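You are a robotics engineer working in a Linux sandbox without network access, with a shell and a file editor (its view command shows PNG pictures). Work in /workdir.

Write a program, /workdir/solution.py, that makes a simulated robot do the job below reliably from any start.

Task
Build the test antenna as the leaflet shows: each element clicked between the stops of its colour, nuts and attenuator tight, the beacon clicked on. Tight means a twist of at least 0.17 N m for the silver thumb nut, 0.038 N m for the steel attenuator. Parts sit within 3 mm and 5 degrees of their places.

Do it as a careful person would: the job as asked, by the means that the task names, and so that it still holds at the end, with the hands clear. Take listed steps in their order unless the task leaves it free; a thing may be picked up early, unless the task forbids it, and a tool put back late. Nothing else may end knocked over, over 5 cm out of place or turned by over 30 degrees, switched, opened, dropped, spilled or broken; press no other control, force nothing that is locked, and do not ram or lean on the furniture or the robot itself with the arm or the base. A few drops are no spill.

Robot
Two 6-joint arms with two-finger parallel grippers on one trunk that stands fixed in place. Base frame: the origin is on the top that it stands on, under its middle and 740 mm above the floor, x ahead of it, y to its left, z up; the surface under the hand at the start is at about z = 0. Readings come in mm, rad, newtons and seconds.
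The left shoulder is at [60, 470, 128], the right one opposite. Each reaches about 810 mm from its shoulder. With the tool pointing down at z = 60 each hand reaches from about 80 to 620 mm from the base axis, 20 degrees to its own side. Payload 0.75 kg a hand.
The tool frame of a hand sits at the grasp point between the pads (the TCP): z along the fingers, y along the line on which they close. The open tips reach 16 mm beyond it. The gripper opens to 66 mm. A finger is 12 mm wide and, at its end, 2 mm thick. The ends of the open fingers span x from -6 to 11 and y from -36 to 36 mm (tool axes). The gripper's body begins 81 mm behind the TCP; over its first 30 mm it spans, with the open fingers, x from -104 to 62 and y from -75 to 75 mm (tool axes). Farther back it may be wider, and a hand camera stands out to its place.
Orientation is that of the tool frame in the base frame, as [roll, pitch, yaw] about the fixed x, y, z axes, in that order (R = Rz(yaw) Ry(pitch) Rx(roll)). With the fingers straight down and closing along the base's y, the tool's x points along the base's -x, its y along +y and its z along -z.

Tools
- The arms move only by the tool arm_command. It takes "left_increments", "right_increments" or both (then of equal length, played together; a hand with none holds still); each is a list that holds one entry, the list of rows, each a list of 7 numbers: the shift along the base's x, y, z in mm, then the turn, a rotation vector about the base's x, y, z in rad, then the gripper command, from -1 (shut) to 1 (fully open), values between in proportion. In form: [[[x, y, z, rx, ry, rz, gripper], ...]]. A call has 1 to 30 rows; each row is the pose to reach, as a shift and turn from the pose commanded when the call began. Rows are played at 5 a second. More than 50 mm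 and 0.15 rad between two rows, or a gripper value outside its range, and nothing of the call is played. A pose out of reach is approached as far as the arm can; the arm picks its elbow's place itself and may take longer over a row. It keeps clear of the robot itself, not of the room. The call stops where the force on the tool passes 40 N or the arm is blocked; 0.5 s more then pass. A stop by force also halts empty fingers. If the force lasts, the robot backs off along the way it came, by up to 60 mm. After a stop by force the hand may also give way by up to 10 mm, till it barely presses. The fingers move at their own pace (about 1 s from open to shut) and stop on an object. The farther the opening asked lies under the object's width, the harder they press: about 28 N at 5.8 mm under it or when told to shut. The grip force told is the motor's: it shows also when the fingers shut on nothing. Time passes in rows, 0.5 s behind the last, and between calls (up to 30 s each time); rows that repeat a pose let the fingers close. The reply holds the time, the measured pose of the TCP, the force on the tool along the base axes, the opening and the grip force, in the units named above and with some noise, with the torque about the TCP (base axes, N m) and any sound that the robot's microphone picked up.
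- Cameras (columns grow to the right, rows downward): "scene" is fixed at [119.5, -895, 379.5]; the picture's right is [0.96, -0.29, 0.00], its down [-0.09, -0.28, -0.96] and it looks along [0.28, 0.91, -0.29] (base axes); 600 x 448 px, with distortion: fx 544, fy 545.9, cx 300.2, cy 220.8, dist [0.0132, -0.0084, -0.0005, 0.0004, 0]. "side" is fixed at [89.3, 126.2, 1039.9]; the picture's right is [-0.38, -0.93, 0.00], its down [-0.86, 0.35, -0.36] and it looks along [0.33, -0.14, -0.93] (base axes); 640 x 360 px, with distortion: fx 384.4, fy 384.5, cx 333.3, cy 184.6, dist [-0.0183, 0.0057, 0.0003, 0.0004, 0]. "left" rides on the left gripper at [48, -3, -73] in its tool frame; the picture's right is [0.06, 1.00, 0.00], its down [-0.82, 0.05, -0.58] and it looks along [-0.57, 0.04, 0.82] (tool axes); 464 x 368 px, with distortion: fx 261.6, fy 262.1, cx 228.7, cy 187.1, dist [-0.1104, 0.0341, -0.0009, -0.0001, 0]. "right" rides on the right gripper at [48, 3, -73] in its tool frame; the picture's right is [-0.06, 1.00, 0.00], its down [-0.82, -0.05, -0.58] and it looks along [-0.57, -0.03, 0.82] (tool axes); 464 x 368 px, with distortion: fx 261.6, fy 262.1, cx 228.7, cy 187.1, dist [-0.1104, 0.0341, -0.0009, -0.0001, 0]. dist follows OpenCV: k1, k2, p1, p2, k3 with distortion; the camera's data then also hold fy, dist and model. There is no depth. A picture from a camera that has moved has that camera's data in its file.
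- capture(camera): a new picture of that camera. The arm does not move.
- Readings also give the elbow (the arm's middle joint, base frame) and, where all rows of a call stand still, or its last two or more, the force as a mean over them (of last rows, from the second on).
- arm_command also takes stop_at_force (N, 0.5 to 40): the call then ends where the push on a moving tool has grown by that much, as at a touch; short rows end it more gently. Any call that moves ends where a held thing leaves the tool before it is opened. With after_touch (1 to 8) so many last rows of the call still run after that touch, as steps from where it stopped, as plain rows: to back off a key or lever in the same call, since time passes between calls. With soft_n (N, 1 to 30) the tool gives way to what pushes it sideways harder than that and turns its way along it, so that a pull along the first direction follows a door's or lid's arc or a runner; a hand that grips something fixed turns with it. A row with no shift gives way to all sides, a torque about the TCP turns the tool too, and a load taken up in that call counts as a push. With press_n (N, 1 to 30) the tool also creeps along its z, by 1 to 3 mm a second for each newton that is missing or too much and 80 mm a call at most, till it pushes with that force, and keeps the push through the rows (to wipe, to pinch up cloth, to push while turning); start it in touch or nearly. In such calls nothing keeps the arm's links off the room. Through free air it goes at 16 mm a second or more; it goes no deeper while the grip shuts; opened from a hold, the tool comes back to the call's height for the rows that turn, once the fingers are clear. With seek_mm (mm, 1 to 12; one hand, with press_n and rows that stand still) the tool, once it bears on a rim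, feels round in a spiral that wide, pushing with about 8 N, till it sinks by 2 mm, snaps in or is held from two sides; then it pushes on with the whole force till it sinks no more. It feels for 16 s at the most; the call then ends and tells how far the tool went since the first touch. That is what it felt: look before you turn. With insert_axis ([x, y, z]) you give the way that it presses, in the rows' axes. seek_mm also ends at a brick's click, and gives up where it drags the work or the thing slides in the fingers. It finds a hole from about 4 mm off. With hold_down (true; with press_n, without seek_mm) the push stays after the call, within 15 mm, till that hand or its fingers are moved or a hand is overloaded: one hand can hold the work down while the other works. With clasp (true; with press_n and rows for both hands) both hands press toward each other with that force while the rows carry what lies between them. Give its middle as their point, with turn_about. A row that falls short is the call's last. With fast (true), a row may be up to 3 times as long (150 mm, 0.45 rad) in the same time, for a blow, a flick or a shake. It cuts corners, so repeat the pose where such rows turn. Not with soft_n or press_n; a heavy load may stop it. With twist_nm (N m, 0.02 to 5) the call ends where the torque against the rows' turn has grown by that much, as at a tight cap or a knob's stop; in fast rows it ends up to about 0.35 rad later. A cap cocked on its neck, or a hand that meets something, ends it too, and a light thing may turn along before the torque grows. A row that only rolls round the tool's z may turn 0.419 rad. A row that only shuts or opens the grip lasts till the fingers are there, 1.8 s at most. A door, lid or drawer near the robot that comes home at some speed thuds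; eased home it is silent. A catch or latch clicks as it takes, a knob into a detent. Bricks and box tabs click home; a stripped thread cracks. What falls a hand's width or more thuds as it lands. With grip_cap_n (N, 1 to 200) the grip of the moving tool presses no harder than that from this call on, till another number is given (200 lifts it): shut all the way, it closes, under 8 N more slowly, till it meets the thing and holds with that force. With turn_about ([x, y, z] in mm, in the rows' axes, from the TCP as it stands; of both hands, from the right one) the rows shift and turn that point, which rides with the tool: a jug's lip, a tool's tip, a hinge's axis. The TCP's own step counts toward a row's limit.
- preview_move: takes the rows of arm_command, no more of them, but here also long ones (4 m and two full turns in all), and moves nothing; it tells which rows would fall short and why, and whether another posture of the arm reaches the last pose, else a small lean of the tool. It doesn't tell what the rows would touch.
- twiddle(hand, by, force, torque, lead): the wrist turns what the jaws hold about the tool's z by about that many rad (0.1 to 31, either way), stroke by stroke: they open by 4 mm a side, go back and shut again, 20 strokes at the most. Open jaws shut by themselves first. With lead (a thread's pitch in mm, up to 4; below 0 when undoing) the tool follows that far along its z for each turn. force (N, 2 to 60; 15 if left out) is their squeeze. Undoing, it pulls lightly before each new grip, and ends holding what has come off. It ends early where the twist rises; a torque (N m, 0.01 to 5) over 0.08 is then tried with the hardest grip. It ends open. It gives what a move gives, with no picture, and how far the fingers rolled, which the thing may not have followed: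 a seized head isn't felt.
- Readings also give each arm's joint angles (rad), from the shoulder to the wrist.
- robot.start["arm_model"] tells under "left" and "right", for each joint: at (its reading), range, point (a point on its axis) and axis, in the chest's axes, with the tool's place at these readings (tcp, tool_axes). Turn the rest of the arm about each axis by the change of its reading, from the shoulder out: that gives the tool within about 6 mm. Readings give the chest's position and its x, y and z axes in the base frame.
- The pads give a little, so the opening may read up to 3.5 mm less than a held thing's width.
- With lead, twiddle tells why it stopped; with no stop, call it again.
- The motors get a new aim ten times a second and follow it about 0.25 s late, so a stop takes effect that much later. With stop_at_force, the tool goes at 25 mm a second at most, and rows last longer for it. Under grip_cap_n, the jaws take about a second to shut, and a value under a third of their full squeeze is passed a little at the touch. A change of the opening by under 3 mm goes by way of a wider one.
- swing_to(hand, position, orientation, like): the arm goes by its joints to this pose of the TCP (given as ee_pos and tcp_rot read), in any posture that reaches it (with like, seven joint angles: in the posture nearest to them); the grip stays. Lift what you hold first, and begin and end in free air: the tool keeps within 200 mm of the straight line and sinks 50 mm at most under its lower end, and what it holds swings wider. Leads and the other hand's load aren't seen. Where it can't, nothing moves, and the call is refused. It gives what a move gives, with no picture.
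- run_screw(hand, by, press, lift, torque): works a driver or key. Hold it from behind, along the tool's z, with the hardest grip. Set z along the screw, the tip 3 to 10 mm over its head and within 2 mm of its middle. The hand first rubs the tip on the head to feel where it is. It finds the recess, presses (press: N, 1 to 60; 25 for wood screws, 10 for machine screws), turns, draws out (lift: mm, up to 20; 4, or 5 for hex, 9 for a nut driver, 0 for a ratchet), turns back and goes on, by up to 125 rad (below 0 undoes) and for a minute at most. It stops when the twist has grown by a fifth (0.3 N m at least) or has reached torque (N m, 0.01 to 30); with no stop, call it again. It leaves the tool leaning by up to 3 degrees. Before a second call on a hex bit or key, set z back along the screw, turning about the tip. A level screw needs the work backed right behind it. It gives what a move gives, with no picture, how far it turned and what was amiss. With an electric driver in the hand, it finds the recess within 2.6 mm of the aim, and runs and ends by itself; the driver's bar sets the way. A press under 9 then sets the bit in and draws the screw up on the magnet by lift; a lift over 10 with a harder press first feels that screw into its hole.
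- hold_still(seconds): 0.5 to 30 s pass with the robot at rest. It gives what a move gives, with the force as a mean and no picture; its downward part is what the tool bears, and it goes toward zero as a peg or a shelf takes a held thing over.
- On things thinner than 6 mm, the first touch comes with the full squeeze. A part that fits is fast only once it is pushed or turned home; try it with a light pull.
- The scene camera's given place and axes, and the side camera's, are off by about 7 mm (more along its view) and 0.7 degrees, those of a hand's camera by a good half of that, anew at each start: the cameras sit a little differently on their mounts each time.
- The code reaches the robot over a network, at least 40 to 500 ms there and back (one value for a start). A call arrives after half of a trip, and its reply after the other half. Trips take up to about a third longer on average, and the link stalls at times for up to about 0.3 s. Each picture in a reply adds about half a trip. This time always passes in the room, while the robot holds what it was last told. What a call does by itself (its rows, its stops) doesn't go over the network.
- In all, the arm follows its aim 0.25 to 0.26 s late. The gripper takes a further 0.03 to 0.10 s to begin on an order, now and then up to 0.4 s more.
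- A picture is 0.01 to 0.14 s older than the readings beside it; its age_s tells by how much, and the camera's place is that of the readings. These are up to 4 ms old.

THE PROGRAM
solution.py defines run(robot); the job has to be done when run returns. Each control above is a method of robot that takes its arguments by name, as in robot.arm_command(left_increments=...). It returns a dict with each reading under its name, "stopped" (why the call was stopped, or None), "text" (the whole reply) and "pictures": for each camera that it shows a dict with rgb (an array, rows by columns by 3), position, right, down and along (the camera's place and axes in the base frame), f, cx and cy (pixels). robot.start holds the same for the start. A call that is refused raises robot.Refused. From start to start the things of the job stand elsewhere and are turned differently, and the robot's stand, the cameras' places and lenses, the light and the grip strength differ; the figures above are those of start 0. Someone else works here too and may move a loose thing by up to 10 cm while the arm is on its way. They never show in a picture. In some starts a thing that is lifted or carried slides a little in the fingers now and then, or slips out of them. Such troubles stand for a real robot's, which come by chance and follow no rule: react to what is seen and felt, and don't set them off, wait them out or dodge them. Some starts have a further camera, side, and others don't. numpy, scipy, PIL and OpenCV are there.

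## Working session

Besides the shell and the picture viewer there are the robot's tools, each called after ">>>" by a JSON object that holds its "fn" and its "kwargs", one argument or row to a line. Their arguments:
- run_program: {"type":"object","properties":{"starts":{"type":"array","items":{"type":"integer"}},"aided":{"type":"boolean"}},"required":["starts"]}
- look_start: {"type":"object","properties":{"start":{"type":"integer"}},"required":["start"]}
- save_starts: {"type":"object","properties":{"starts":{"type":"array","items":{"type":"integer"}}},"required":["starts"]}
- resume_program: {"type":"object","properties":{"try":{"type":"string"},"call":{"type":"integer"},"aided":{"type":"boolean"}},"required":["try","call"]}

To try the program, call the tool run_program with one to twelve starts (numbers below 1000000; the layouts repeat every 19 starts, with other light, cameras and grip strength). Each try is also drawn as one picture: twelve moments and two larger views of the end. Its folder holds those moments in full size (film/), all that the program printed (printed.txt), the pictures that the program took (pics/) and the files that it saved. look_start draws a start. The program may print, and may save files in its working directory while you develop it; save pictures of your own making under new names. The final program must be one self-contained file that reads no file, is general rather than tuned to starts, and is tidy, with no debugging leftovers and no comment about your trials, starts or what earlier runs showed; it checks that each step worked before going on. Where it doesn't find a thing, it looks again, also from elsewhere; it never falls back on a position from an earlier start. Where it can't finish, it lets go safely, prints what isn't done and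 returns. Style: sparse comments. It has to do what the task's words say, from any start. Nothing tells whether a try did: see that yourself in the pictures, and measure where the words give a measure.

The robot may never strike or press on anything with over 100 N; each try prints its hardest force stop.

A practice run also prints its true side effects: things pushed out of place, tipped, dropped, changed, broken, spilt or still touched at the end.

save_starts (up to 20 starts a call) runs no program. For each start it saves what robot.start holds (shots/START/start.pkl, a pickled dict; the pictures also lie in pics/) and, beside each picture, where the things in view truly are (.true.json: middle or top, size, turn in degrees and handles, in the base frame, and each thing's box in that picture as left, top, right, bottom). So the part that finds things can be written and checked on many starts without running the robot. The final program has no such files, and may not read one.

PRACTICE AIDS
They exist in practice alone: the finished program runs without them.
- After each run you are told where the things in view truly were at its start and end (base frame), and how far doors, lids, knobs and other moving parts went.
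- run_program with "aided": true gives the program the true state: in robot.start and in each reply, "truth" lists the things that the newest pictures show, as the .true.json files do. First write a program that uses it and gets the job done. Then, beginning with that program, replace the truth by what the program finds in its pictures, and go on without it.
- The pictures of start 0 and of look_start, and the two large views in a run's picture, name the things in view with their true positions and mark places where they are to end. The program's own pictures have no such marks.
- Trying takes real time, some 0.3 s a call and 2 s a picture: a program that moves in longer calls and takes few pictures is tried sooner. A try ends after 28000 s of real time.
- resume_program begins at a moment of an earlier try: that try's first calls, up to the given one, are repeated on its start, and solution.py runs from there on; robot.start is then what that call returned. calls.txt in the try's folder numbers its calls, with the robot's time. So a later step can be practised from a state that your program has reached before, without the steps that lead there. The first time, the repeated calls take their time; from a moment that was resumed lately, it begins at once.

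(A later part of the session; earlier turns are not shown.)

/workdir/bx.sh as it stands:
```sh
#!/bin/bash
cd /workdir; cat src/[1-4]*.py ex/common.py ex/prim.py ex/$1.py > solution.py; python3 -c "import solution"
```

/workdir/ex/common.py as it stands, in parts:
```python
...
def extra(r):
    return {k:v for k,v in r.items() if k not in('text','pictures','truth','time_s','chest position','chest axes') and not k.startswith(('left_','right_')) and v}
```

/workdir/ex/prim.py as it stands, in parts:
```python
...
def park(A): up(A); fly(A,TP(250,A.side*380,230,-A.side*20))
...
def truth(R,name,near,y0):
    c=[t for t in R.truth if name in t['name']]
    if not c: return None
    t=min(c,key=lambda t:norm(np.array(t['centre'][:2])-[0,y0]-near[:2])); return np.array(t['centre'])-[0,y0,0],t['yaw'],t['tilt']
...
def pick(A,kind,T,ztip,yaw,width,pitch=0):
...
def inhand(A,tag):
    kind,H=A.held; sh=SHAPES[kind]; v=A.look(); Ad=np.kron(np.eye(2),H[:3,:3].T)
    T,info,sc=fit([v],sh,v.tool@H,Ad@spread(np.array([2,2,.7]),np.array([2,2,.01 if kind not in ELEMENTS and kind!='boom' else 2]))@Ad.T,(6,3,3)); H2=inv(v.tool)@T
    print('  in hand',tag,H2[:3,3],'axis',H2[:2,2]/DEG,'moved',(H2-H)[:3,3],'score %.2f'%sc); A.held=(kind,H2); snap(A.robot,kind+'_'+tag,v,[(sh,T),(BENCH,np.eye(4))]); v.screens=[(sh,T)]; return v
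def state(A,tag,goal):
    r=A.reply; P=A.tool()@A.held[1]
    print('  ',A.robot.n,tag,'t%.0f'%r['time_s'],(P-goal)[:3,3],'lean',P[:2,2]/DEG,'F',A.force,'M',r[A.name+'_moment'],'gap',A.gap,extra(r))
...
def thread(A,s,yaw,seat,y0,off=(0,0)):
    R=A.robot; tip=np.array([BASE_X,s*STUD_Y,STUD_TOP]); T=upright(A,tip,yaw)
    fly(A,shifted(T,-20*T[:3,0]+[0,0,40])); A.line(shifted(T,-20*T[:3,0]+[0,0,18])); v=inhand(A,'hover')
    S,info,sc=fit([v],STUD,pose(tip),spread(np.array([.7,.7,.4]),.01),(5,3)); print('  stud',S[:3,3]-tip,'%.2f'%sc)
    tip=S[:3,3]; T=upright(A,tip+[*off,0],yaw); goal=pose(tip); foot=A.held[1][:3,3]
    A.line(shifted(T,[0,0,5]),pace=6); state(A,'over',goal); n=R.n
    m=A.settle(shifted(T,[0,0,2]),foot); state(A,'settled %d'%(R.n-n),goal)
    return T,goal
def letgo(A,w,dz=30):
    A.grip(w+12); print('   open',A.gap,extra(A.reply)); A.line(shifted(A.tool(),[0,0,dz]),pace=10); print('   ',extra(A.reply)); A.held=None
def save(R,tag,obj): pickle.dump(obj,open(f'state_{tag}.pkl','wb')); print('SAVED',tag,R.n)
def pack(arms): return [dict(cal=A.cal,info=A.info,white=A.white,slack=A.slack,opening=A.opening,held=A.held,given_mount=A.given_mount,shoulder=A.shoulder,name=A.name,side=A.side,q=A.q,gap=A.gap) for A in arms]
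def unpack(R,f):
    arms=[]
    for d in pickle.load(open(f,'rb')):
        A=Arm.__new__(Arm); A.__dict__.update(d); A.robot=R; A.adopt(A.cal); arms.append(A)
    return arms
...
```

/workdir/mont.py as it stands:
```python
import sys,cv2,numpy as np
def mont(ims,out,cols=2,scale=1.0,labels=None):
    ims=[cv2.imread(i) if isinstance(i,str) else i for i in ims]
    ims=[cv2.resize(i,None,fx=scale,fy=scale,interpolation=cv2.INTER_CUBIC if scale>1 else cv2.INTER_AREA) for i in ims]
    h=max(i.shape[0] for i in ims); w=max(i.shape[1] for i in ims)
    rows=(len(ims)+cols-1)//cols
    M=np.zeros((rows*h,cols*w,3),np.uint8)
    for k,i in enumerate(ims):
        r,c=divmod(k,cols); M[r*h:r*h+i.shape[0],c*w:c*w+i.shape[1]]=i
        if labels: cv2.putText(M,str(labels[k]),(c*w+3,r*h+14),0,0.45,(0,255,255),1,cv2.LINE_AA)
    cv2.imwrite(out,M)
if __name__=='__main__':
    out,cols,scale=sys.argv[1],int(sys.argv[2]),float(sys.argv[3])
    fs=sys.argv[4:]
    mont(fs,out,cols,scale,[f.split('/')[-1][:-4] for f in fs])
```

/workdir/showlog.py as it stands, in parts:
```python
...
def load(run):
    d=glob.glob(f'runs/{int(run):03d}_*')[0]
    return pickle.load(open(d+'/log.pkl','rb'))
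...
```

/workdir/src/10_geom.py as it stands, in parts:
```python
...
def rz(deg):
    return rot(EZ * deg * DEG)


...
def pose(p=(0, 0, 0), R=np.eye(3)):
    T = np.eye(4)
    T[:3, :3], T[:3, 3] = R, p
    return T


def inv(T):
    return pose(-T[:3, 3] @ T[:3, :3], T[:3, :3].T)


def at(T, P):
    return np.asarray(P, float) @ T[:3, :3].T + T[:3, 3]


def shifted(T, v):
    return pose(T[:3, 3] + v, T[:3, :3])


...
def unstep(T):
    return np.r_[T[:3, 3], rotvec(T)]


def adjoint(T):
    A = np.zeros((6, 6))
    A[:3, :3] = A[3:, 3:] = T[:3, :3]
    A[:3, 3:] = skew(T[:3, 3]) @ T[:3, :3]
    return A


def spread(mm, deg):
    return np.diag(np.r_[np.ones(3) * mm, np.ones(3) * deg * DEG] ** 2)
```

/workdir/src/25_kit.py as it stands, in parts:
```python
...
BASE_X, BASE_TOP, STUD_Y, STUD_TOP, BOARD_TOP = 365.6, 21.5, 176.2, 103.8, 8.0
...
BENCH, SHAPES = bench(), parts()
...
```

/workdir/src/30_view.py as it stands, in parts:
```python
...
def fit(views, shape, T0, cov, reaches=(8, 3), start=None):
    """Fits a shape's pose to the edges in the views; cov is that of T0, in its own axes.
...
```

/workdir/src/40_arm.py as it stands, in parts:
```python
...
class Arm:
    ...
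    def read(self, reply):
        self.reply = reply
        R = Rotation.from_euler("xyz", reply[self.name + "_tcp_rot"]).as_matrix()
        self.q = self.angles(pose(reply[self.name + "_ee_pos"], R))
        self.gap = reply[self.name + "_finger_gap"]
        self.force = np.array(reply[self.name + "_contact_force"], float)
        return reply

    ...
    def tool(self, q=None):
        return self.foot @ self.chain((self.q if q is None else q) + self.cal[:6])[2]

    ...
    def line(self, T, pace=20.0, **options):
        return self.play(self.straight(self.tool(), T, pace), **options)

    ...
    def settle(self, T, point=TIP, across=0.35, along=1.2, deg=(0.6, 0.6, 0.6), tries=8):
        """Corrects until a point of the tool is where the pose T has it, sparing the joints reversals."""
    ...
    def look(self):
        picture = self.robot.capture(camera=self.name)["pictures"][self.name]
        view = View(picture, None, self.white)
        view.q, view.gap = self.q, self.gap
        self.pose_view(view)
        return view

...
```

```bash
cd /workdir; sed -i "s/not k.startswith(('left_','right_'))/not k.startswith(('left_','right_')) and 'joints allow' not in k/" ex/common.py; sed -E 's/\{"(left|right) joints allow[^}]*\}//' runs/010_start17/printed.txt | head -72; ls runs/010_start17; head -5 runs/010_start17/calls.txt; python3 mont.py v/a.png 3 0.6 runs/010_start17/d00*.jpg
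```

```text
  arrive [ 1.2 -0.5 -2.4] [-0.01  0.62 -0.47 -0.14  0.36 -0.04] [-1.  1.  1.  1. -1.  1.]
  arrive [-1.9  0.2 -3.3] [ 0.2   0.03  0.58 -0.06 -0.22 -0.12] [ 1.  1.  1. -1. -1.  1.]
  arrive [ 0.7 -1.   1.5] [-0.11  0.6  -1.21  0.32  1.2   0.15] [-1. -1.  1.  1. -1. -1.]
  arrive [ 1.5 -0.8  1.3] [ 0.01  0.12 -0.51 -0.32  0.14 -0.28] [ 1. -1. -1.  1.  1.  1.]
  arrive [-0.9 -0.2 -0.7] [ 0.22 -0.13  0.27 -0.21 -0.17  0.38] [-1. -1.  1. -1.  1. -1.]
left [ 0.13  0.49  0.03  1.89 -2.4   6.89] [ -6.17 113.43   1.2   -0.45  -0.17   0.57]
  arrive [ 0.6  0.1 -3.8] [-0.01  0.21  0.42 -0.12 -0.36 -0.44] [ 1.  1. -1.  1.  1.  1.]
  arrive [0.4 1.  2.8] [ 0.05 -0.28 -0.07 -0.07 -0.29  0.36] [ 1.  1. -1. -1. -1.  1.]
  arrive [-0.6 -2.1 -0.3] [ 0.09 -0.71  1.13 -0.51 -0.93  0.14] [-1. -1.  1.  1. -1. -1.]
  arrive [ 0.3 -0.7  0.5] [ 0.06 -0.48  0.46 -0.33 -0.54 -0.35] [ 1. -1. -1.  1.  1.  1.]
  arrive [ 0.6  2.9 -2.1] [ 0.26  0.67 -0.34  0.26  0.1   0.36] [-1. -1.  1. -1.  1. -1.]
right [ 0.19  0.54  0.5  -2.16  0.03  0.84] [  3.16 111.     4.47   0.03  -0.13   0.5 ]
SAVED cal 23
post seen [115.35 108.33   0.32] [0.03 0.2  0.  ] score 0.67
  over [ 0.43 -0.78 14.39]
  near [1.04 0.34 3.05]
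  settled 8 1.94 [-0.11 -1.24  1.16]
  gap 17.4 32.6  [-0.39 -0.01 -0.19]
  in hand shut [ 3.94  0.49 52.85] axis [ 0.41 -0.6 ] moved [-0.03 -0.51 -0.04] score 0.56
  gap 17.4
  in hand hover [ 3.8   0.53 53.24] axis [ 0.27 -0.61] moved [-0.14  0.04  0.39] score 0.94
  stud [-0.71  0.75 -0.06] 0.49
   44 over t60 [-0.19 -0.12  5.5 ] lean [-0.11  0.05] F [ 11.2 -12.6   3.6] M [0.13, 0.13, -0.03] gap 17.4 
   46 settled 2 t61 [ 0.15 -0.07  1.38] lean [-0.38  0.  ] F [  9.5 -12.3   3.9] M [0.18, 0.18, 0.06] gap 17.4 
   47 -3 t63 [-0.57  0.48 -3.2 ] lean [-0.04  0.05] F [ 4.4 -6.   4.3] M [0.18, 0.02, 0.05] gap 17.4 
   48 -8 t64 [ -0.51  -0.53 -10.18] lean [0.32 0.04] F [ 1.4 -1.1  4.6] M [0.22, 0.08, -0.04] gap 17.4 
   49 -20 t65 [  1.36   0.14 -18.34] lean [-0.22 -0.22] F [ 6.7 -8.2  3.1] M [0.13, 0.17, 0.01] gap 17.4 
   50 -40 t67 [ -0.22  -0.61 -38.35] lean [0.03 0.32] F [ 3.4 -5.7  3.1] M [0.18, 0.03, -0.01] gap 17.4 
   51 -60 t70 [  0.16   0.33 -62.4 ] lean [ 0.13 -0.03] F [ 1.5 -1.8  3. ] M [0.07, 0.19, 0.04] gap 17.4 
   52 -80 t72 [  0.12   0.43 -79.61] lean [-0.06 -0.1 ] F [ 1.7 -2.5  8.2] M [0.11, 0.18, 0.06] gap 17.4 
   open 31.5 
    
  truth (array([365., 177.,  45.]), -68.0, 0)
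bush seen [231.23 238.06   7.91] [-0.07  0.03  0.  ] score 0.83
  over [ 0.2  -0.01 13.63]
  near [0.86 0.24 2.28]
  settled 4 0.88 [ 0.24 -0.35 -1.06]
  gap 22.5 33.2  [ 0.31 -0.41  0.9 ]
  in hand shut [ 4.47  0.18 18.91] axis [-1.85 -0.05] moved [-0.01  0.04  0.15] score 0.86
  gap 22.5
  in hand hover [ 4.52  0.16 19.05] axis [-2.41  0.  ] moved [ 0.05 -0.02  0.15] score 0.94
  stud [-0.95  0.44 -0.08] 0.64
   73 over t94 [ 1.62 -1.26  4.6 ] lean [0.3 0. ] F [  8.8 -12.    1.2] M [0.13, 0.19, 0.01] gap 22.5 
   77 settled 4 t98 [ 1.01 -0.14  1.2 ] lean [-0.4   0.25] F [  8.1 -12.5   1.3] M [0.11, 0.17, 0.05] gap 22.5 
   78 -3 t99 [ 1.74  0.58 -3.54] lean [-0.2 -0.1] F [-1.7  2.   2.4] M [0.04, 0.0, -0.01] gap 22.5 
   79 -8 t100 [ 0.21 -0.2  -7.23] lean [ 0.16 -0.19] F [ 1.  -1.2  3. ] M [0.26, 0.09, -0.01] gap 22.5 
   80 -20 t102 [  0.57  -0.07 -18.91] lean [-0.06  0.08] F [ 1.5 -1.1  3.7] M [0.18, 0.11, 0.01] gap 22.5 
   81 -34 t104 [  0.53   0.19 -33.18] lean [-0.17  0.29] F [ 3.4 -2.1  5.1] M [0.12, 0.14, 0.04] gap 22.5 
   open 35.9 
    
  truth (array([365., 177.,  74.]), 36.0, 0)
post seen [ 462.71 -120.43    7.66] [-0.06  0.18  0.  ] score 0.92
  over [-0.23 -0.06 13.37]
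  near [0.29 0.23 2.29]
  settled 4 0.85 [ 0.26 -0.5  -0.01]
  gap 18.9 32.6  [-0.63  1.48 -0.15]
  in hand shut [ 3.79 -0.61 51.89] axis [0.47 0.9 ] moved [-0.02  0.97  0.15] score 0.88
  gap 18.9
  in hand hover [ 3.8  -0.62 51.86] axis [0.51 0.88] moved [ 0.01 -0.01 -0.03] score 0.91
  stud [ 0.27 -0.71 -0.06] 0.55
   103 over t128 [-0.8   1.19  2.57] lean [0.48 0.24] F [8.5 5.1 1.2] M [-0.05, 0.23, 0.0] gap 18.9 
   111 settled 8 t135 [0.47 0.33 2.62] lean [ 0.26 -0.  ] F [-4.  -3.2 -0.3] M [-0.04, 0.17, 0.01] gap 18.9 
   112 -3 t136 [-0.43  1.49 -4.96] lean [0.44 0.02] F [ 1.4 -0.2  3.4] M [-0.12, 0.18, 0.03] gap 18.9 
   113 -8 t137 [ -0.48   0.55 -10.11] lean [0.12 0.26] F [8.  3.9 1.5] M [-0.04, 0.22, -0.02] gap 18.9 
   114 -20 t138 [  0.13   0.54 -18.17] lean [-0.28 -0.21] F [0.5 0.8 3.4] M [-0.17, 0.14, 0.05] gap 18.9 
   115 -40 t141 [ -0.03   0.08 -39.95] lean [0.11 0.07] F [0.3 1.3 4.3] M [-0.14, 0.17, 0.02] gap 18.9 
   116 -60 t143 [ -0.46   0.31 -60.58] lean [ 0.2  -0.01] F [1.2 1.2 4.1] M [-0.07, 0.18, -0.01] gap 18.9 
   117 -80 t145 [ -0.56  -0.11 -80.64] lean [-0.12 -0.28] F [0.6 1.5 3.6] M [-0.01, 0.24, -0.01] gap 18.9 
   open 31.7 
    
  truth (array([ 365., -176.,   45.]), -47.0, 0)
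bush seen [ 393.81 -240.36    7.43] [ 0.11 -0.06 -0.  ] score 0.91
calls.txt
d0026_post_pre.jpg
d0038_post_shut.jpg
d0043_post_hover.jpg
d0059_bush_pre.jpg
d0067_bush_shut.jpg
d0072_bush_hover.jpg
d0089_post_pre.jpg
d0097_post_shut.jpg
d0102_post_hover.jpg
d0124_bush_pre.jpg
d0136_bush_shut.jpg
d0141_bush_hover.jpg
film
film.png
log.pkl
pics
printed.txt
solution.py
state_bush.pkl
state_cal.pkl
1 2.0 s arm_command
2 3.0 s arm_command
3 3.1 s capture
4 5.6 s arm_command
5 5.7 s capture
```

View /workdir/v/a.png

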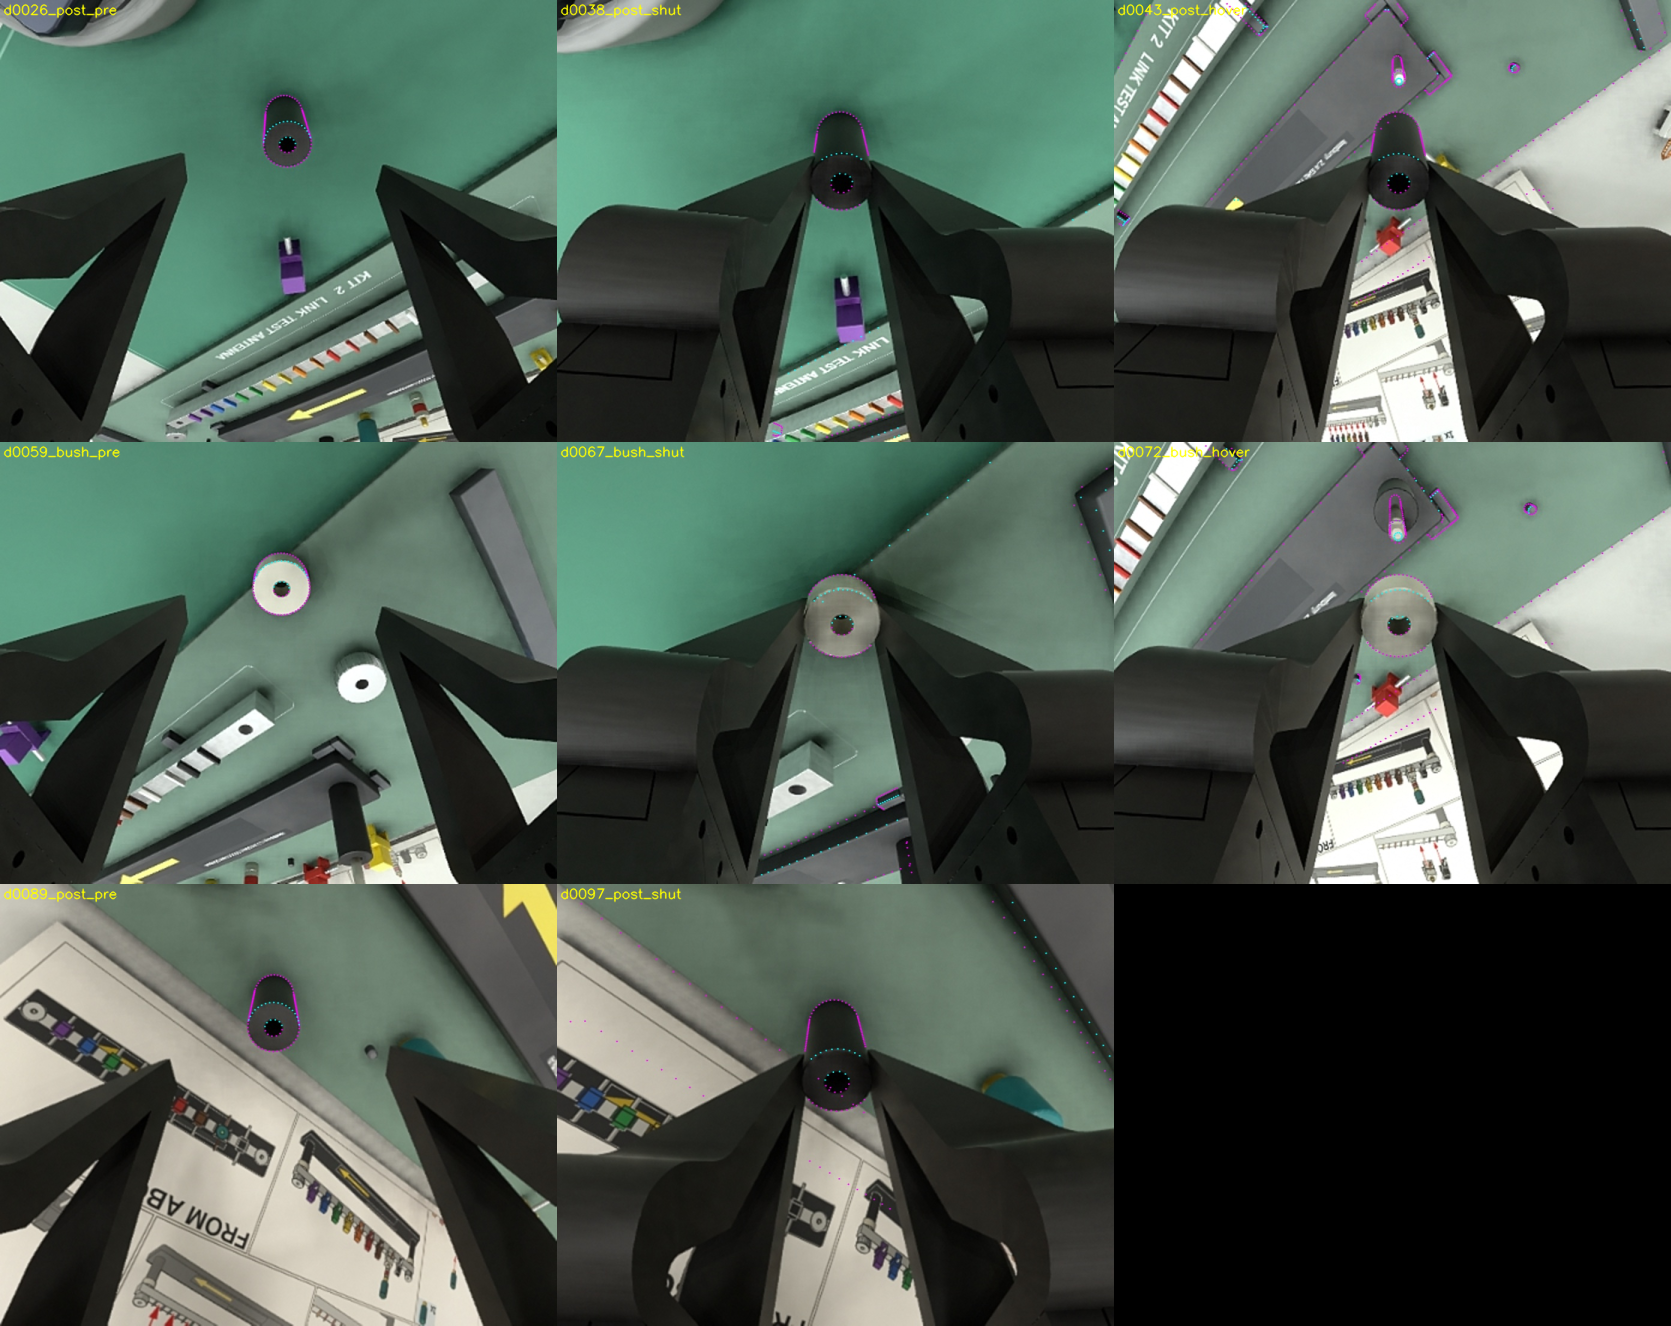

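```bash
cd /workdir; cat > ex/e2.py <<'E'
N0=156
def main(R):
    y0=-110; arms=L,Rr=unpack(R,'/workdir/runs/010_start17/state_bush.pkl')
    A=Rr; B=pose((273,0,15),rz(-90))
    pick(A,'boom',B,2,180,15)
    goal=pose((BASE_X,0,STUD_TOP),rz(-90))
    def ends(tag):
        P=A.tool()@A.held[1]; state(A,tag,goal); print('       ends',*(at(P,[[-STUD_Y,0,0],[STUD_Y,0,0]])-at(goal,[[-STUD_Y,0,0],[STUD_Y,0,0]])))
    A.line(shifted(goal,[0,0,40])@inv(A.held[1])); A.line(shifted(goal,[0,0,14])@inv(A.held[1])); v=inhand(A,'hover'); ends('hover')
    S,info,sc=fit([v],BENCH,np.eye(4),adjoint(goal)@spread(1,.3)@adjoint(goal).T,(5,3)); print('bench',unstep(inv(goal)@S@goal)/U,sc); goal=S@goal
    T=goal@inv(A.held[1]); foot=A.held[1][:3,3]
    n=R.n; m=A.settle(shifted(T,[0,0,4]),foot,deg=(.4,.6,.15)); ends('settled %d'%(R.n-n))
    for z in (1,-3,-8,-15,-23):
        r=A.line(shifted(T,[0,0,z]),pace=3,stop_at_force=15); ends(z)
        if z==-8: inhand(A,'in')
        if r['stopped']: break
    letgo(A,15,60); A.look(); print('  truth',truth(R,'boom',goal[:3,3],y0)); park(A); save(R,'boom',pack(arms))
    A=L; pick(A,'nut',pose((295,236,8)),5,-45,24.6); T,goal=thread(A,1,-45,94.5,y0); save(R,'nut',pack(arms))
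    for z in (-2,-4,-6):
        r=A.line(shifted(T,[0,0,z]),pace=3,stop_at_force=10); state(A,z,goal)
        if r['stopped']: break
    inhand(A,'on')
    for k in range(4):
        r=A.read(R.twiddle(hand=A.name,by=20,force=15,torque=.25,lead=1.0)); state(A,'tw',goal); print(r['text'][:200]); A.look(); print('  truth',truth(R,'nut',goal[:3,3],y0))
        if r['stopped']: break
E
./bx.sh e2
```

```text
(no output)
```

>>> {"fn": "resume_program", "kwargs": {
  "try": "010_start17",
  "call": 156,
  "aided": true
}}

```text
start 17: the program ran to its end; ended at 364 s after 62 calls; force stops 0; side effects: yg nut is still touched; picture: runs/011_start17/film.png
truly, at the start (base frame, mm): aluminium boom middle [273.0, -110.0, 24.0], turned -90.0 degrees; black post middle [116.0, -3.0, 23.0], turned -67.0 degrees; cream bush middle [231.0, 128.0, 14.0], turned 38.0 degrees; black post middle [463.0, -230.0, 31.0], turned -47.0 degrees; cream bush middle [394.0, -350.0, 14.0], turned 0.0 degrees; silver thumb nut middle [295.0, 126.0, 15.0], turned -90.0 degrees; silver thumb nut middle [305.0, -340.0, 16.0], turned 56.0 degrees; black reflector middle [463.0, -397.0, 24.0], turned -171.0 degrees; white dipole middle [549.0, 211.0, 20.0], turned 44.0 degrees; brown director middle [436.0, -288.0, 24.0], turned 28.0 degrees; red director middle [473.0, -36.0, 24.0], turned 5.0 degrees; orange director middle [219.0, -419.0, 19.0], turned -107.0 degrees; yellow director middle [457.0, 40.0, 24.0], turned 96.0 degrees; green director middle [526.0, -449.0, 16.0], turned 118.0 degrees; blue director middle [343.0, 179.0, 24.0], turned 95.0 degrees; purple director middle [192.0, -62.0, 16.0], turned 58.0 degrees
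truly, at the end (base frame, mm): aluminium boom middle [273.0, -111.0, 24.0], turned -90.0 degrees; black post middle [364.0, 67.0, 45.0], turned -68.0 degrees; cream bush middle [365.0, 67.0, 74.0], turned 36.0 degrees; black post middle [366.0, -286.0, 45.0], turned -47.0 degrees; cream bush middle [366.0, -285.0, 74.0], turned -41.0 degrees; silver thumb nut middle [365.0, 66.0, 107.0], turned -134.0 degrees; silver thumb nut middle [306.0, -340.0, 16.0], turned 56.0 degrees; black reflector middle [463.0, -397.0, 24.0], turned -171.0 degrees; white dipole middle [549.0, 211.0, 20.0], turned 44.0 degrees; brown director middle [436.0, -288.0, 24.0], turned 28.0 degrees; red director middle [473.0, -36.0, 24.0], turned 5.0 degrees; orange director middle [219.0, -419.0, 19.0], turned -107.0 degrees; yellow director middle [457.0, 40.0, 24.0], turned 96.0 degrees; green director middle [526.0, -449.0, 16.0], turned 118.0 degrees; blue director middle [343.0, 179.0, 24.0], turned 95.0 degrees; purple director middle [192.0, -62.0, 16.0], turned 58.0 degrees
 -0.01] F [1.7 2.2 4.3] M [-0.11, 0.16, -0.01] gap 0.0 {}
       ends [ -1.19  -1.49 -15.12] [  4.43  -1.44 -15.2 ]
   184 -23 t215 [  1.61  -1.   -22.16] lean [-1.25  0.37] F [1.5 1.1 3.1] M [-0.14, 0.14, 0.0] gap 0.0 {}
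       ends [ -1.82  -1.05 -23.34] [  5.04  -0.96 -20.98]
   open 26.8 {}
    {}
  truth (array([273.,  -1.,  24.]), -90.0, 0)
SAVED boom 189
nut seen [296.07 236.56   8.15] [ 0.04 -0.08  0.  ] score 0.82
  over [ 0.46  0.41 15.08]
  near [-0.02  0.67  1.32]
  settled 8 1.42 [ 0.23  0.63 -0.73]
  gap 23.8 33.1 {} [-0.42 -0.01  0.08]
  in hand shut [ 2.84  0.2  20.26] axis [ 0.69 -0.29] moved [ 0.24  0.53 -0.05] score 0.77
  gap 23.8
  in hand hover [ 3.44  0.06 19.68] axis [-0.64  0.05] moved [ 0.6  -0.14 -0.58] score 0.89
  stud [-0.72  0.61 -0.04] 0.66
   210 over t244 [ 0.15 -0.37  5.32] lean [-0.04  0.  ] F [  9.6 -11.4   1. ] M [0.11, 0.15, -0.02] gap 23.8 {}
   211 settled 1 t245 [-0.23  0.14  2.71] lean [-0.16 -0.03] F [  9.3 -12.5   0.9] M [0.11, 0.15, -0.03] gap 23.8 {}
SAVED nut 211
   212 -2 t247 [-0.2   0.31 -2.56] lean [-0.18  0.14] F [-3.6  5.2 -1.9] M [-0.12, -0.17, 0.0] gap 23.8 {}
   213 -4 t248 [-0.33  0.43 -2.61] lean [ 0.15 -0.27] F [ 3.9 -3.9  1.9] M [-0.01, 0.3, -0.01] gap 23.8 {'stopped': "stopped in row 1 (left hand): the force on the tool changed by as much as was asked; the commanded pose now lies on the row's line, as far along as the tool got", 'stopped in row 1 (left hand)': "the force on the tool changed by as much as was asked; the commanded pose now lies on the row's line, as far along as the tool got"}
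  in hand on [ 3.86 -0.12 19.36] axis [-1.58  1.38] moved [ 0.42 -0.17 -0.32] score 0.92
   215 tw t312 [ 1.96 -0.55 -4.22] lean [-2.27 -1.13] F [ 2.7 -2.7  1.8] M [-0.06, 0.02, -0.03] gap 65.8 {'fingers rolled': 2.67, 'strokes': 5}
time_s: 312.3
left_ee_pos: [366.8, 72.6, 118.5]
left_tcp_rot: [-3.084, 0.033, -0.637]
left_contact_force: [2.7, -2.7, 1.8]
left_mean force: [2.27, -3.55, 1.53]
left_moment: [-0.06, 0.02, -0.03]
left_f
  truth (array([365., 176., 107.]), 127.0, 0)
   217 tw t364 [ 3.12 -2.61 -6.86] lean [-2.88 -1.36] F [ 5.3 -5.4  9.4] M [0.14, 0.24, 0.05] gap 24.2 {'stopped': 'the arm has no room for the strokes', 'fingers rolled': 4.695, 'strokes': 6}
time_s: 364.1
left_ee_pos: [368.3, 71.0, 116.0]
left_tcp_rot: [-3.077, 0.047, -0.857]
left_contact_force: [5.3, -5.4, 9.4]
left_moment: [0.14, 0.24, 0.05]
left_finger_gap: 24.2
left_grasp_force: 16.3

  truth (array([365., 176., 107.]), -134.0, 0)
```

```bash
cd /workdir; head -12 runs/011_start17/printed.txt; python3 - <<'E'
import pickle
L=pickle.load(open('runs/011_start17/log.pkl','rb'))
for n,k,r in L:
    if n=='twiddle': print([l for l in r['text'].split('\n') if not l.startswith(('right','chest'))])
E
ls runs/011_start17 runs/011_start17/pics | tr '\n' ' '; python3 mont.py v/a.png 2 0.8 runs/011_start17/d*boom_pre.jpg runs/011_start17/d*boom_shut.jpg runs/011_start17/d*nut_hover.jpg runs/011_start17/d*nut_on.jpg
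```

```text
boom seen [272.39  -0.24  15.56] [  0.07   0.21 -89.91] score 0.92
  over [ 2.98 -0.87 14.62]
  near [-0.63  0.41  0.66]
  settled 2 0.91 [-0.32  0.13 -1.09]
  gap 14.0 32.8 {} [-0.  -0.  -0.2]
  in hand shut [ 3.77  0.01 16.59] axis [ 0.01 -0.38] moved [ 0.05  0.18 -0.02] score 0.88
  gap 0.0
  in hand hover [ 4.27 -0.84 16.  ] axis [-0.15 -1.6 ] moved [ 0.5  -0.85 -0.6 ] score 0.24
   170 hover t203 [ 1.18 -0.41 15.02] lean [1.27 0.15] F [1.1 2.4 3.5] M [-0.1, 0.14, 0.02] gap 0.0 {}
       ends [-0.57 -0.42 14.61] [ 2.93 -0.4  15.44]
bench [ 0.15  0.39  0.18 -0.06 -0.02  0.11] 0.7570328116314763
   178 settled 8 t210 [0.54 0.58 4.3 ] lean [-0.09  0.15] F [-6.3 -7.9 -2.5] M [0.14, -0.11, 0.0] gap 0.0 {}
['time_s: 312.3', 'left_ee_pos: [366.8, 72.6, 118.5]', 'left_tcp_rot: [-3.084, 0.033, -0.637]', 'left_contact_force: [2.7, -2.7, 1.8]', 'left_mean force: [2.27, -3.55, 1.53]', 'left_moment: [-0.06, 0.02, -0.03]', 'left_finger_gap: 65.8', 'left_grasp_force: 0.2', 'left_joint angles: [0.932, 0.574, 0.0, 1.096, -0.045, 1.518, -2.845]', 'left_elbow: [188.2, 297.6, 346.3]', 'fingers rolled: 2.67', 'strokes: 5']
['time_s: 364.1', 'left_ee_pos: [368.3, 71.0, 116.0]', 'left_tcp_rot: [-3.077, 0.047, -0.857]', 'left_contact_force: [5.3, -5.4, 9.4]', 'left_moment: [0.14, 0.24, 0.05]', 'left_finger_gap: 24.2', 'left_grasp_force: 16.3', 'left_joint angles: [0.937, 0.586, 0.0, 1.082, -0.061, 1.522, -3.06]', 'left_elbow: [188.3, 297.9, 343.6]', 'fingers rolled: 4.695', 'strokes: 6', 'stopped: the arm has no room for the strokes']
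runs/011_start17: calls.txt d0159_boom_pre.jpg d0165_boom_shut.jpg d0170_boom_hover.jpg d0182_boom_in.jpg d0192_nut_pre.jpg d0204_nut_shut.jpg d0209_nut_hover.jpg d0214_nut_on.jpg film film.png log.pkl pics printed.txt solution.py state_boom.pkl state_nut.pkl  runs/011_start17/pics: 188_right.json 188_right.png 195_right.json 195_right.png 201_right.json 201_right.png 213_right.json 213_right.png 219_right.json 219_right.png 225_left.json 225_left.png 237_left.json 237_left.png 243_left.json 243_left.png 248_left.json 248_left.png 251_left.json 251_left.png 254_left.json 254_left.png 
```

View /workdir/v/a.png

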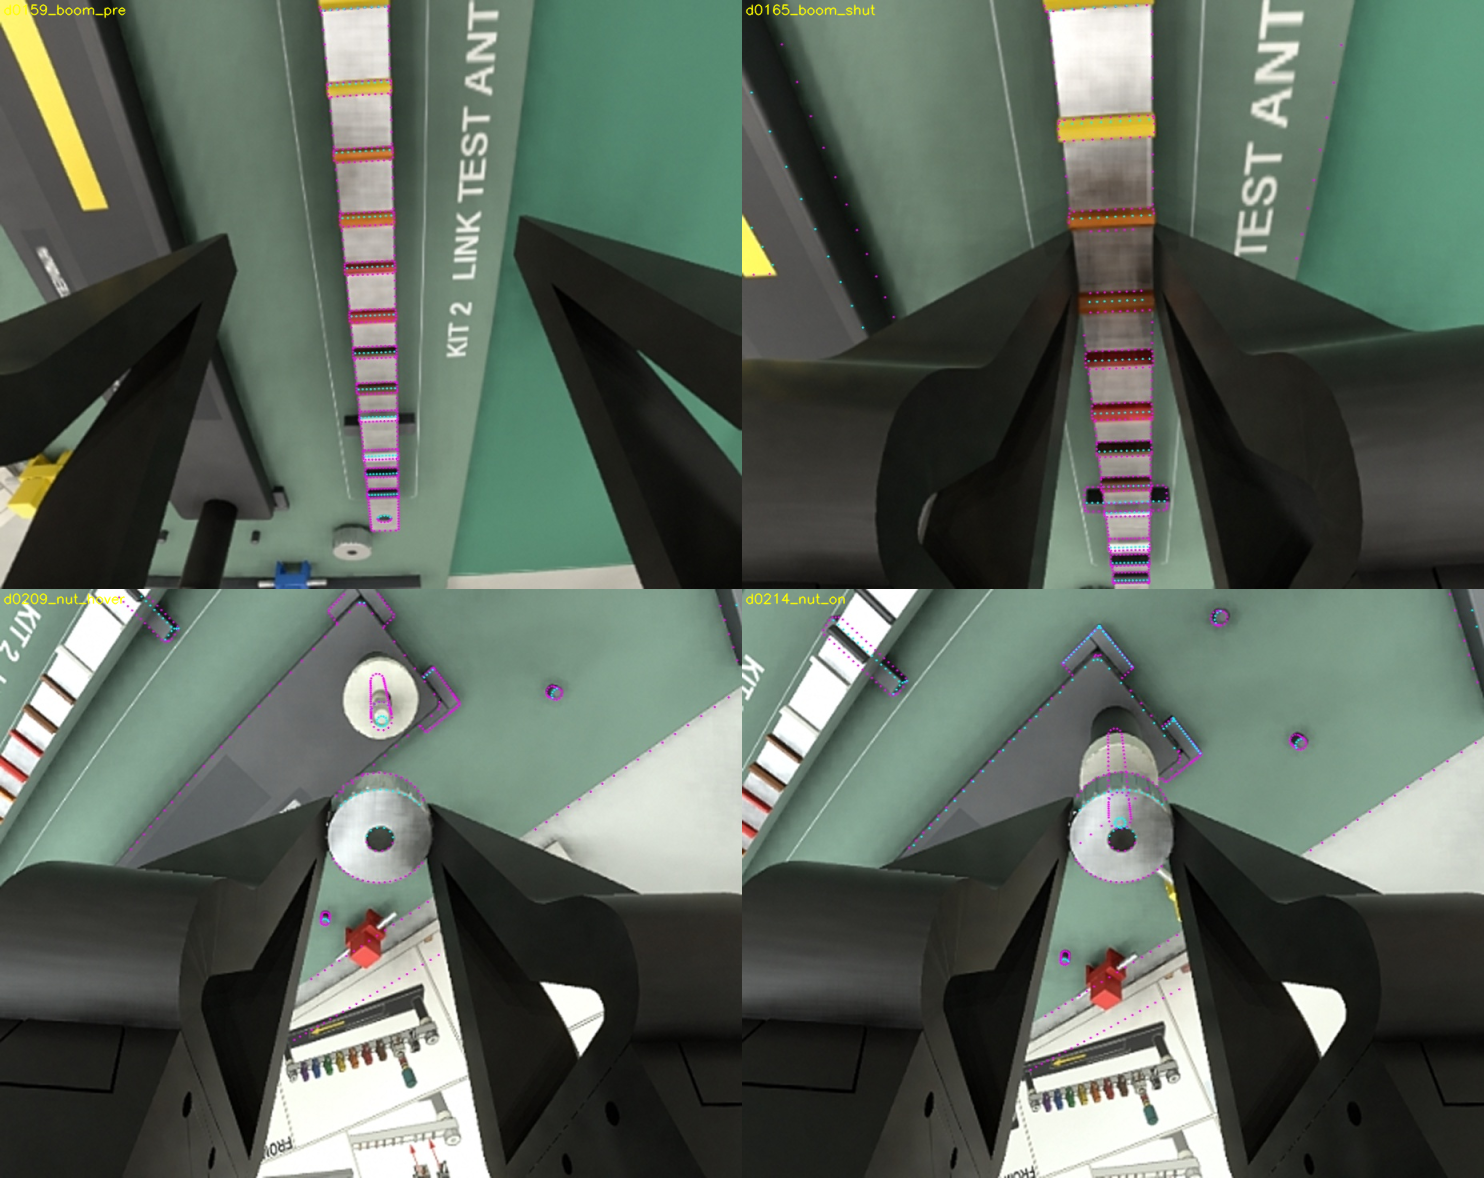

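```bash
cd /workdir; cat > sl.py <<'E'
import pickle,sys,glob,numpy as np
np.set_printoptions(precision=2, suppress=True, linewidth=200)
d=glob.glob(f'runs/{sys.argv[1]}*')[0]; L=pickle.load(open(d+'/log.pkl','rb')); a,b=int(sys.argv[2]),int(sys.argv[3])
for i,(n,k,r) in list(enumerate(L))[a:b]:
    h=[x for x in('left','right') if x+'_increments' in k or k.get('hand')==x]
    if not h: print(i,n); continue
    h=h[0]; rows=np.array(k.get(h+'_increments',[[[]]]))[0]
    print(i,h[0],'t%.1f'%r['time_s'],len(rows),rows[-1],{a:b for a,b in k.items() if 'incr' not in a},'->',r[h+'_ee_pos'],'F',r[h+'_contact_force'],'M',r[h+'_moment'],r[h+'_finger_gap'],r[h+'_grasp_force'],[l[:150] for l in r['text'].split('\n') if not l.startswith(('right','chest','left','time_s'))])
E
python3 sl.py 011 7 15
```

```text
7 r t195.4 1 [ 0.79 -0.49 -0.03 -0.   -0.    0.    0.06] {} -> [269.7, -103.3, 33.6] F [0.8, 1.4, 2.9] M [-0.16, 0.14, -0.05] 34.8 0.0 []
8 r t196.6 1 [ 0.  0.  0.  0.  0.  0. -1.] {} -> [269.7, -103.3, 33.4] F [1.6, 2.1, 7.5] M [-0.32, 0.08, 0.01] 14.0 32.8 []
9 capture
10 r t198.2 4 [ 2.87  5.29 46.59  0.04 -0.02  0.   -1.  ] {} -> [269.4, -104.4, 59.7] F [-0.6, -2.1, -6.1] M [0.23, -0.03, -0.12] 14.0 33.0 []
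11 r t200.5 7 [ -4.86  -7.33 132.34   0.     0.     0.01  -1.  ] {} -> [267.2, -105.7, 192.7] F [0.3, 3.8, 3.5] M [-0.19, 0.06, 0.0] 0.0 25.6 ['stopped in row 7 (right hand): the held thing left the tool; the commanded pose is now the measured one']
12 r t202.1 5 [ 97.3    2.34 -34.56  -0.01   0.01   0.    -1.  ] {} -> [360.4, -106.2, 154.0] F [-7.1, -8.7, -3.3] M [0.11, -0.16, -0.01] 0.0 25.6 []
13 r t202.9 1 [  0.6   -0.42 -23.8   -0.    -0.    -0.01  -1.  ] {} -> [362.8, -104.3, 136.7] F [1.1, 2.4, 3.5] M [-0.1, 0.14, 0.02] 0.0 26.0 []
14 capture
```

View /workdir/runs/011_start17/film.png

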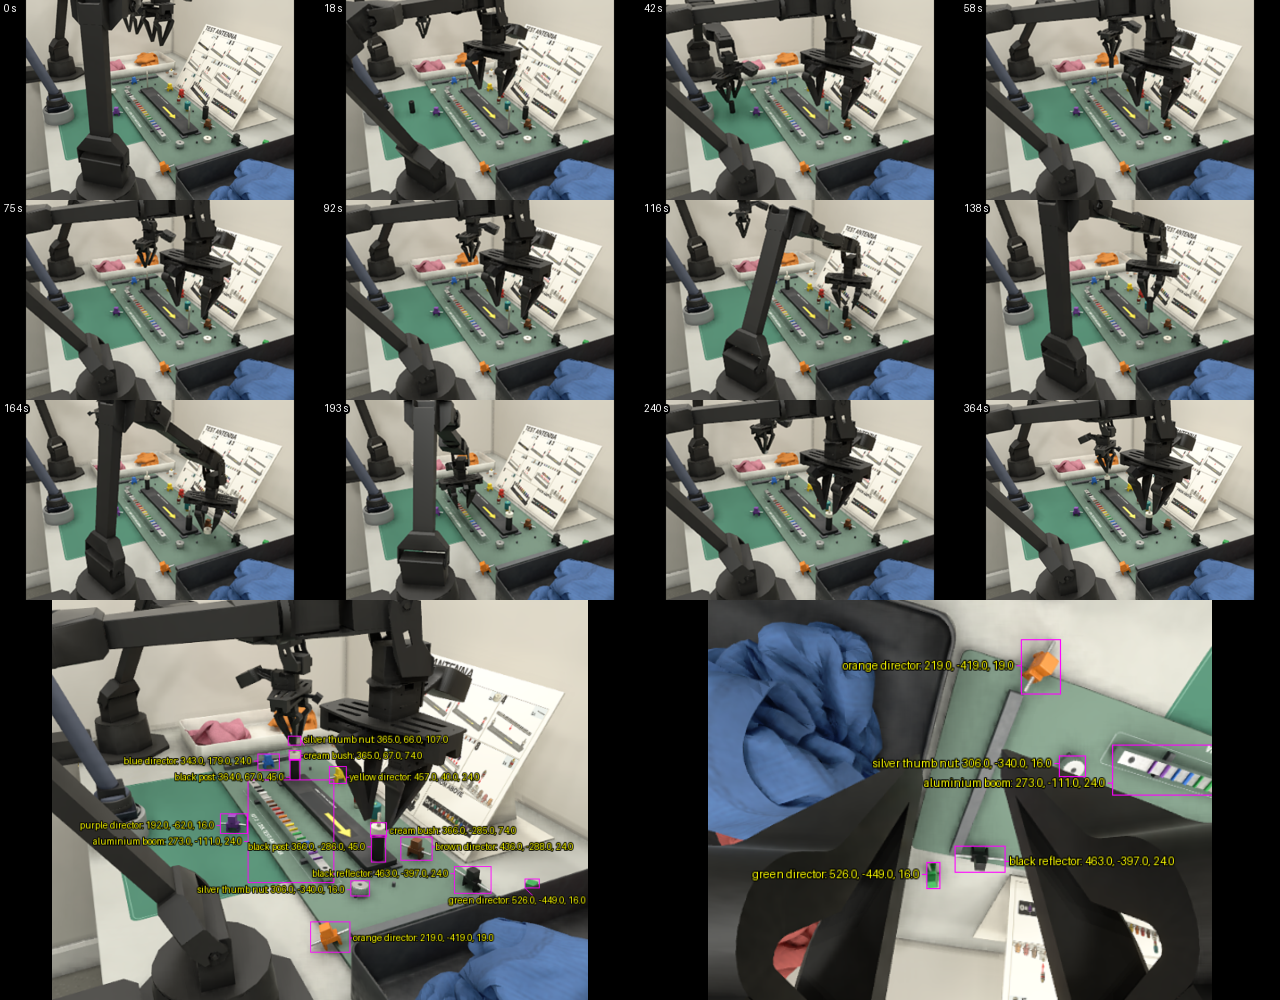

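```bash
cd /workdir; python3 - <<'E'
s=open('ex/e2.py').read()
s=s.replace("    pick(A,'boom',B,2,180,15)\n","    for k in range(3):\n        pick(A,'boom',B,2,180,15)\n        if A.gap>5: break\n")
s=s[:s.index("    for z in (-2,-4,-6):")]
open('ex/e2.py','w').write(s)
E
./bx.sh e2
```

```text
(no output)
```

>>> {"fn": "resume_program", "kwargs": {
  "try": "010_start17",
  "call": 156,
  "aided": true
}}

```text
start 17: the program ran to its end; ended at 243 s after 53 calls; force stops 0; side effects: yg nut is still touched; picture: runs/012_start17/film.png
truly, at the start (base frame, mm): aluminium boom middle [273.0, -110.0, 24.0], turned -90.0 degrees; black post middle [116.0, -3.0, 23.0], turned -67.0 degrees; cream bush middle [231.0, 128.0, 14.0], turned 38.0 degrees; black post middle [463.0, -230.0, 31.0], turned -47.0 degrees; cream bush middle [394.0, -350.0, 14.0], turned 0.0 degrees; silver thumb nut middle [295.0, 126.0, 15.0], turned -90.0 degrees; silver thumb nut middle [305.0, -340.0, 16.0], turned 56.0 degrees; black reflector middle [463.0, -397.0, 24.0], turned -171.0 degrees; white dipole middle [549.0, 211.0, 20.0], turned 44.0 degrees; brown director middle [436.0, -288.0, 24.0], turned 28.0 degrees; red director middle [473.0, -36.0, 24.0], turned 5.0 degrees; orange director middle [219.0, -419.0, 19.0], turned -107.0 degrees; yellow director middle [457.0, 40.0, 24.0], turned 96.0 degrees; green director middle [526.0, -449.0, 16.0], turned 118.0 degrees; blue director middle [343.0, 179.0, 24.0], turned 95.0 degrees; purple director middle [192.0, -62.0, 16.0], turned 58.0 degrees
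truly, at the end (base frame, mm): aluminium boom middle [366.0, -110.0, 89.0], turned -90.0 degrees; black post middle [365.0, 67.0, 45.0], turned -68.0 degrees; cream bush middle [365.0, 67.0, 74.0], turned 36.0 degrees; black post middle [366.0, -286.0, 45.0], turned -47.0 degrees; cream bush middle [366.0, -285.0, 74.0], turned -41.0 degrees; silver thumb nut middle [366.0, 65.0, 112.0], turned -90.0 degrees; silver thumb nut middle [306.0, -340.0, 16.0], turned 56.0 degrees; black reflector middle [463.0, -397.0, 24.0], turned -171.0 degrees; white dipole middle [549.0, 211.0, 20.0], turned 44.0 degrees; brown director middle [436.0, -288.0, 24.0], turned 28.0 degrees; red director middle [473.0, -36.0, 24.0], turned 5.0 degrees; orange director middle [219.0, -419.0, 19.0], turned -107.0 degrees; yellow director middle [457.0, 40.0, 24.0], turned 96.0 degrees; green director middle [526.0, -449.0, 16.0], turned 118.0 degrees; blue director middle [343.0, 179.0, 24.0], turned 95.0 degrees; purple director middle [192.0, -62.0, 16.0], turned 58.0 degrees
boom seen [272.45  -0.26  15.49] [  0.08   0.15 -89.89] score 0.92
  over [ 3.32 -0.76 14.58]
  near [-1.36 -0.39 -0.04]
  settled 6 0.78 [-0.22 -0.29 -0.02]
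  gap 14.2 32.8 {} [ 0.08  0.1  -0.11]
  in hand shut [ 3.44 -0.07 17.89] axis [0.33 0.22] moved [0.11 0.1  0.11] score 0.87
  gap 14.2
  in hand hover [ 3.43 -0.1  17.89] axis [0.35 0.27] moved [-0.01 -0.04  0.  ] score 0.86
   174 hover t206 [ 0.59 -1.78 13.35] lean [-0.06  0.62] F [1.1 1.5 3.4] M [-0.08, 0.15, 0.03] gap 14.2 {}
       ends [ 1.5  -1.8  11.45] [-0.33 -1.77 15.25]
bench [-0.42  0.08  0.09  0.07  0.04  0.13] 0.7624466096657805
   180 settled 6 t211 [ 0.12 -0.12  4.19] lean [0.19 0.33] F [-4.2 -4.3 -2. ] M [0.13, -0.21, -0.03] gap 14.2 {}
       ends [ 0.55 -0.12  3.05] [-0.31 -0.11  5.34]
   181 1 t212 [-1.04 -1.26 -2.03] lean [0.5  0.17] F [ 8.7 10.7  0.9] M [-0.35, 0.12, -0.03] gap 14.2 {}
       ends [-1.81 -1.27 -2.67] [-0.27 -1.26 -1.4 ]
   182 -3 t213 [ 0.59 -1.15 -1.72] lean [-0.31 -0.08] F [8.5 8.5 0.3] M [-0.03, 0.19, 0.06] gap 14.2 {}
       ends [ 0.83 -1.15 -1.6 ] [ 0.35 -1.15 -1.84]
   183 -8 t215 [-0.77  0.84 -7.14] lean [-0.31 -0.2 ] F [1.2 0.2 2.9] M [-0.16, 0.18, 0.02] gap 14.2 {}
       ends [-0.98  0.84 -6.65] [-0.55  0.84 -7.63]
  in hand in [ 3.41 -0.08 17.86] axis [0.51 0.24] moved [-0.02  0.02 -0.04] score 0.86
   185 -15 t216 [ -1.25   0.5  -14.64] lean [ 0.2  -0.46] F [0.4 1.1 2.5] M [-0.2, 0.09, 0.0] gap 14.2 {}
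       ends [ -1.2    0.49 -13.33] [ -1.3    0.5  -15.95]
   186 -23 t217 [  0.12  -0.48 -22.35] lean [ 0.02 -0.07] F [-0.1  0.2  2.4] M [0.06, 0.04, 0.04] gap 14.2 {}
       ends [  0.41  -0.48 -22.24] [ -0.17  -0.48 -22.46]
   open 27.1 {}
    {}
  truth (array([366.,   0.,  89.]), -90.0, 0)
SAVED boom 191
nut seen [294.8  235.86   8.08] [-0.08 -0.33 -0.  ] score 0.81
  over [-0.36 -1.01 13.89]
  near [-0.2  -0.15  2.19]
  settled 1 0.94 [ 0.01 -0.14 -1.13]
  gap 24.3 32.5 {} [-0.31  0.99 -1.05]
  in hand shut [ 3.03  0.29 18.13] axis [-1.19 -1.34] moved [ 0.37  0.69 -0.61] score 0.80
  gap 24.3
  in hand hover [ 3.49  0.16 17.58] axis [-1.87 -0.48] moved [ 0.46 -0.13 -0.55] score 0.87
  stud [ 0.19  0.14 -0.01] 0.50
   205 over t240 [-0.38 -0.82  5.69] lean [-0.06 -0.41] F [ 10.2 -11.1   2.4] M [0.11, 0.17, 0.0] gap 24.3 {}
   209 settled 4 t243 [-0.17 -0.27  1.91] lean [-0.26  0.47] F [ 6.2 -8.4 -1. ] M [0.18, 0.04, -0.01] gap 24.3 {}
SAVED nut 209
```

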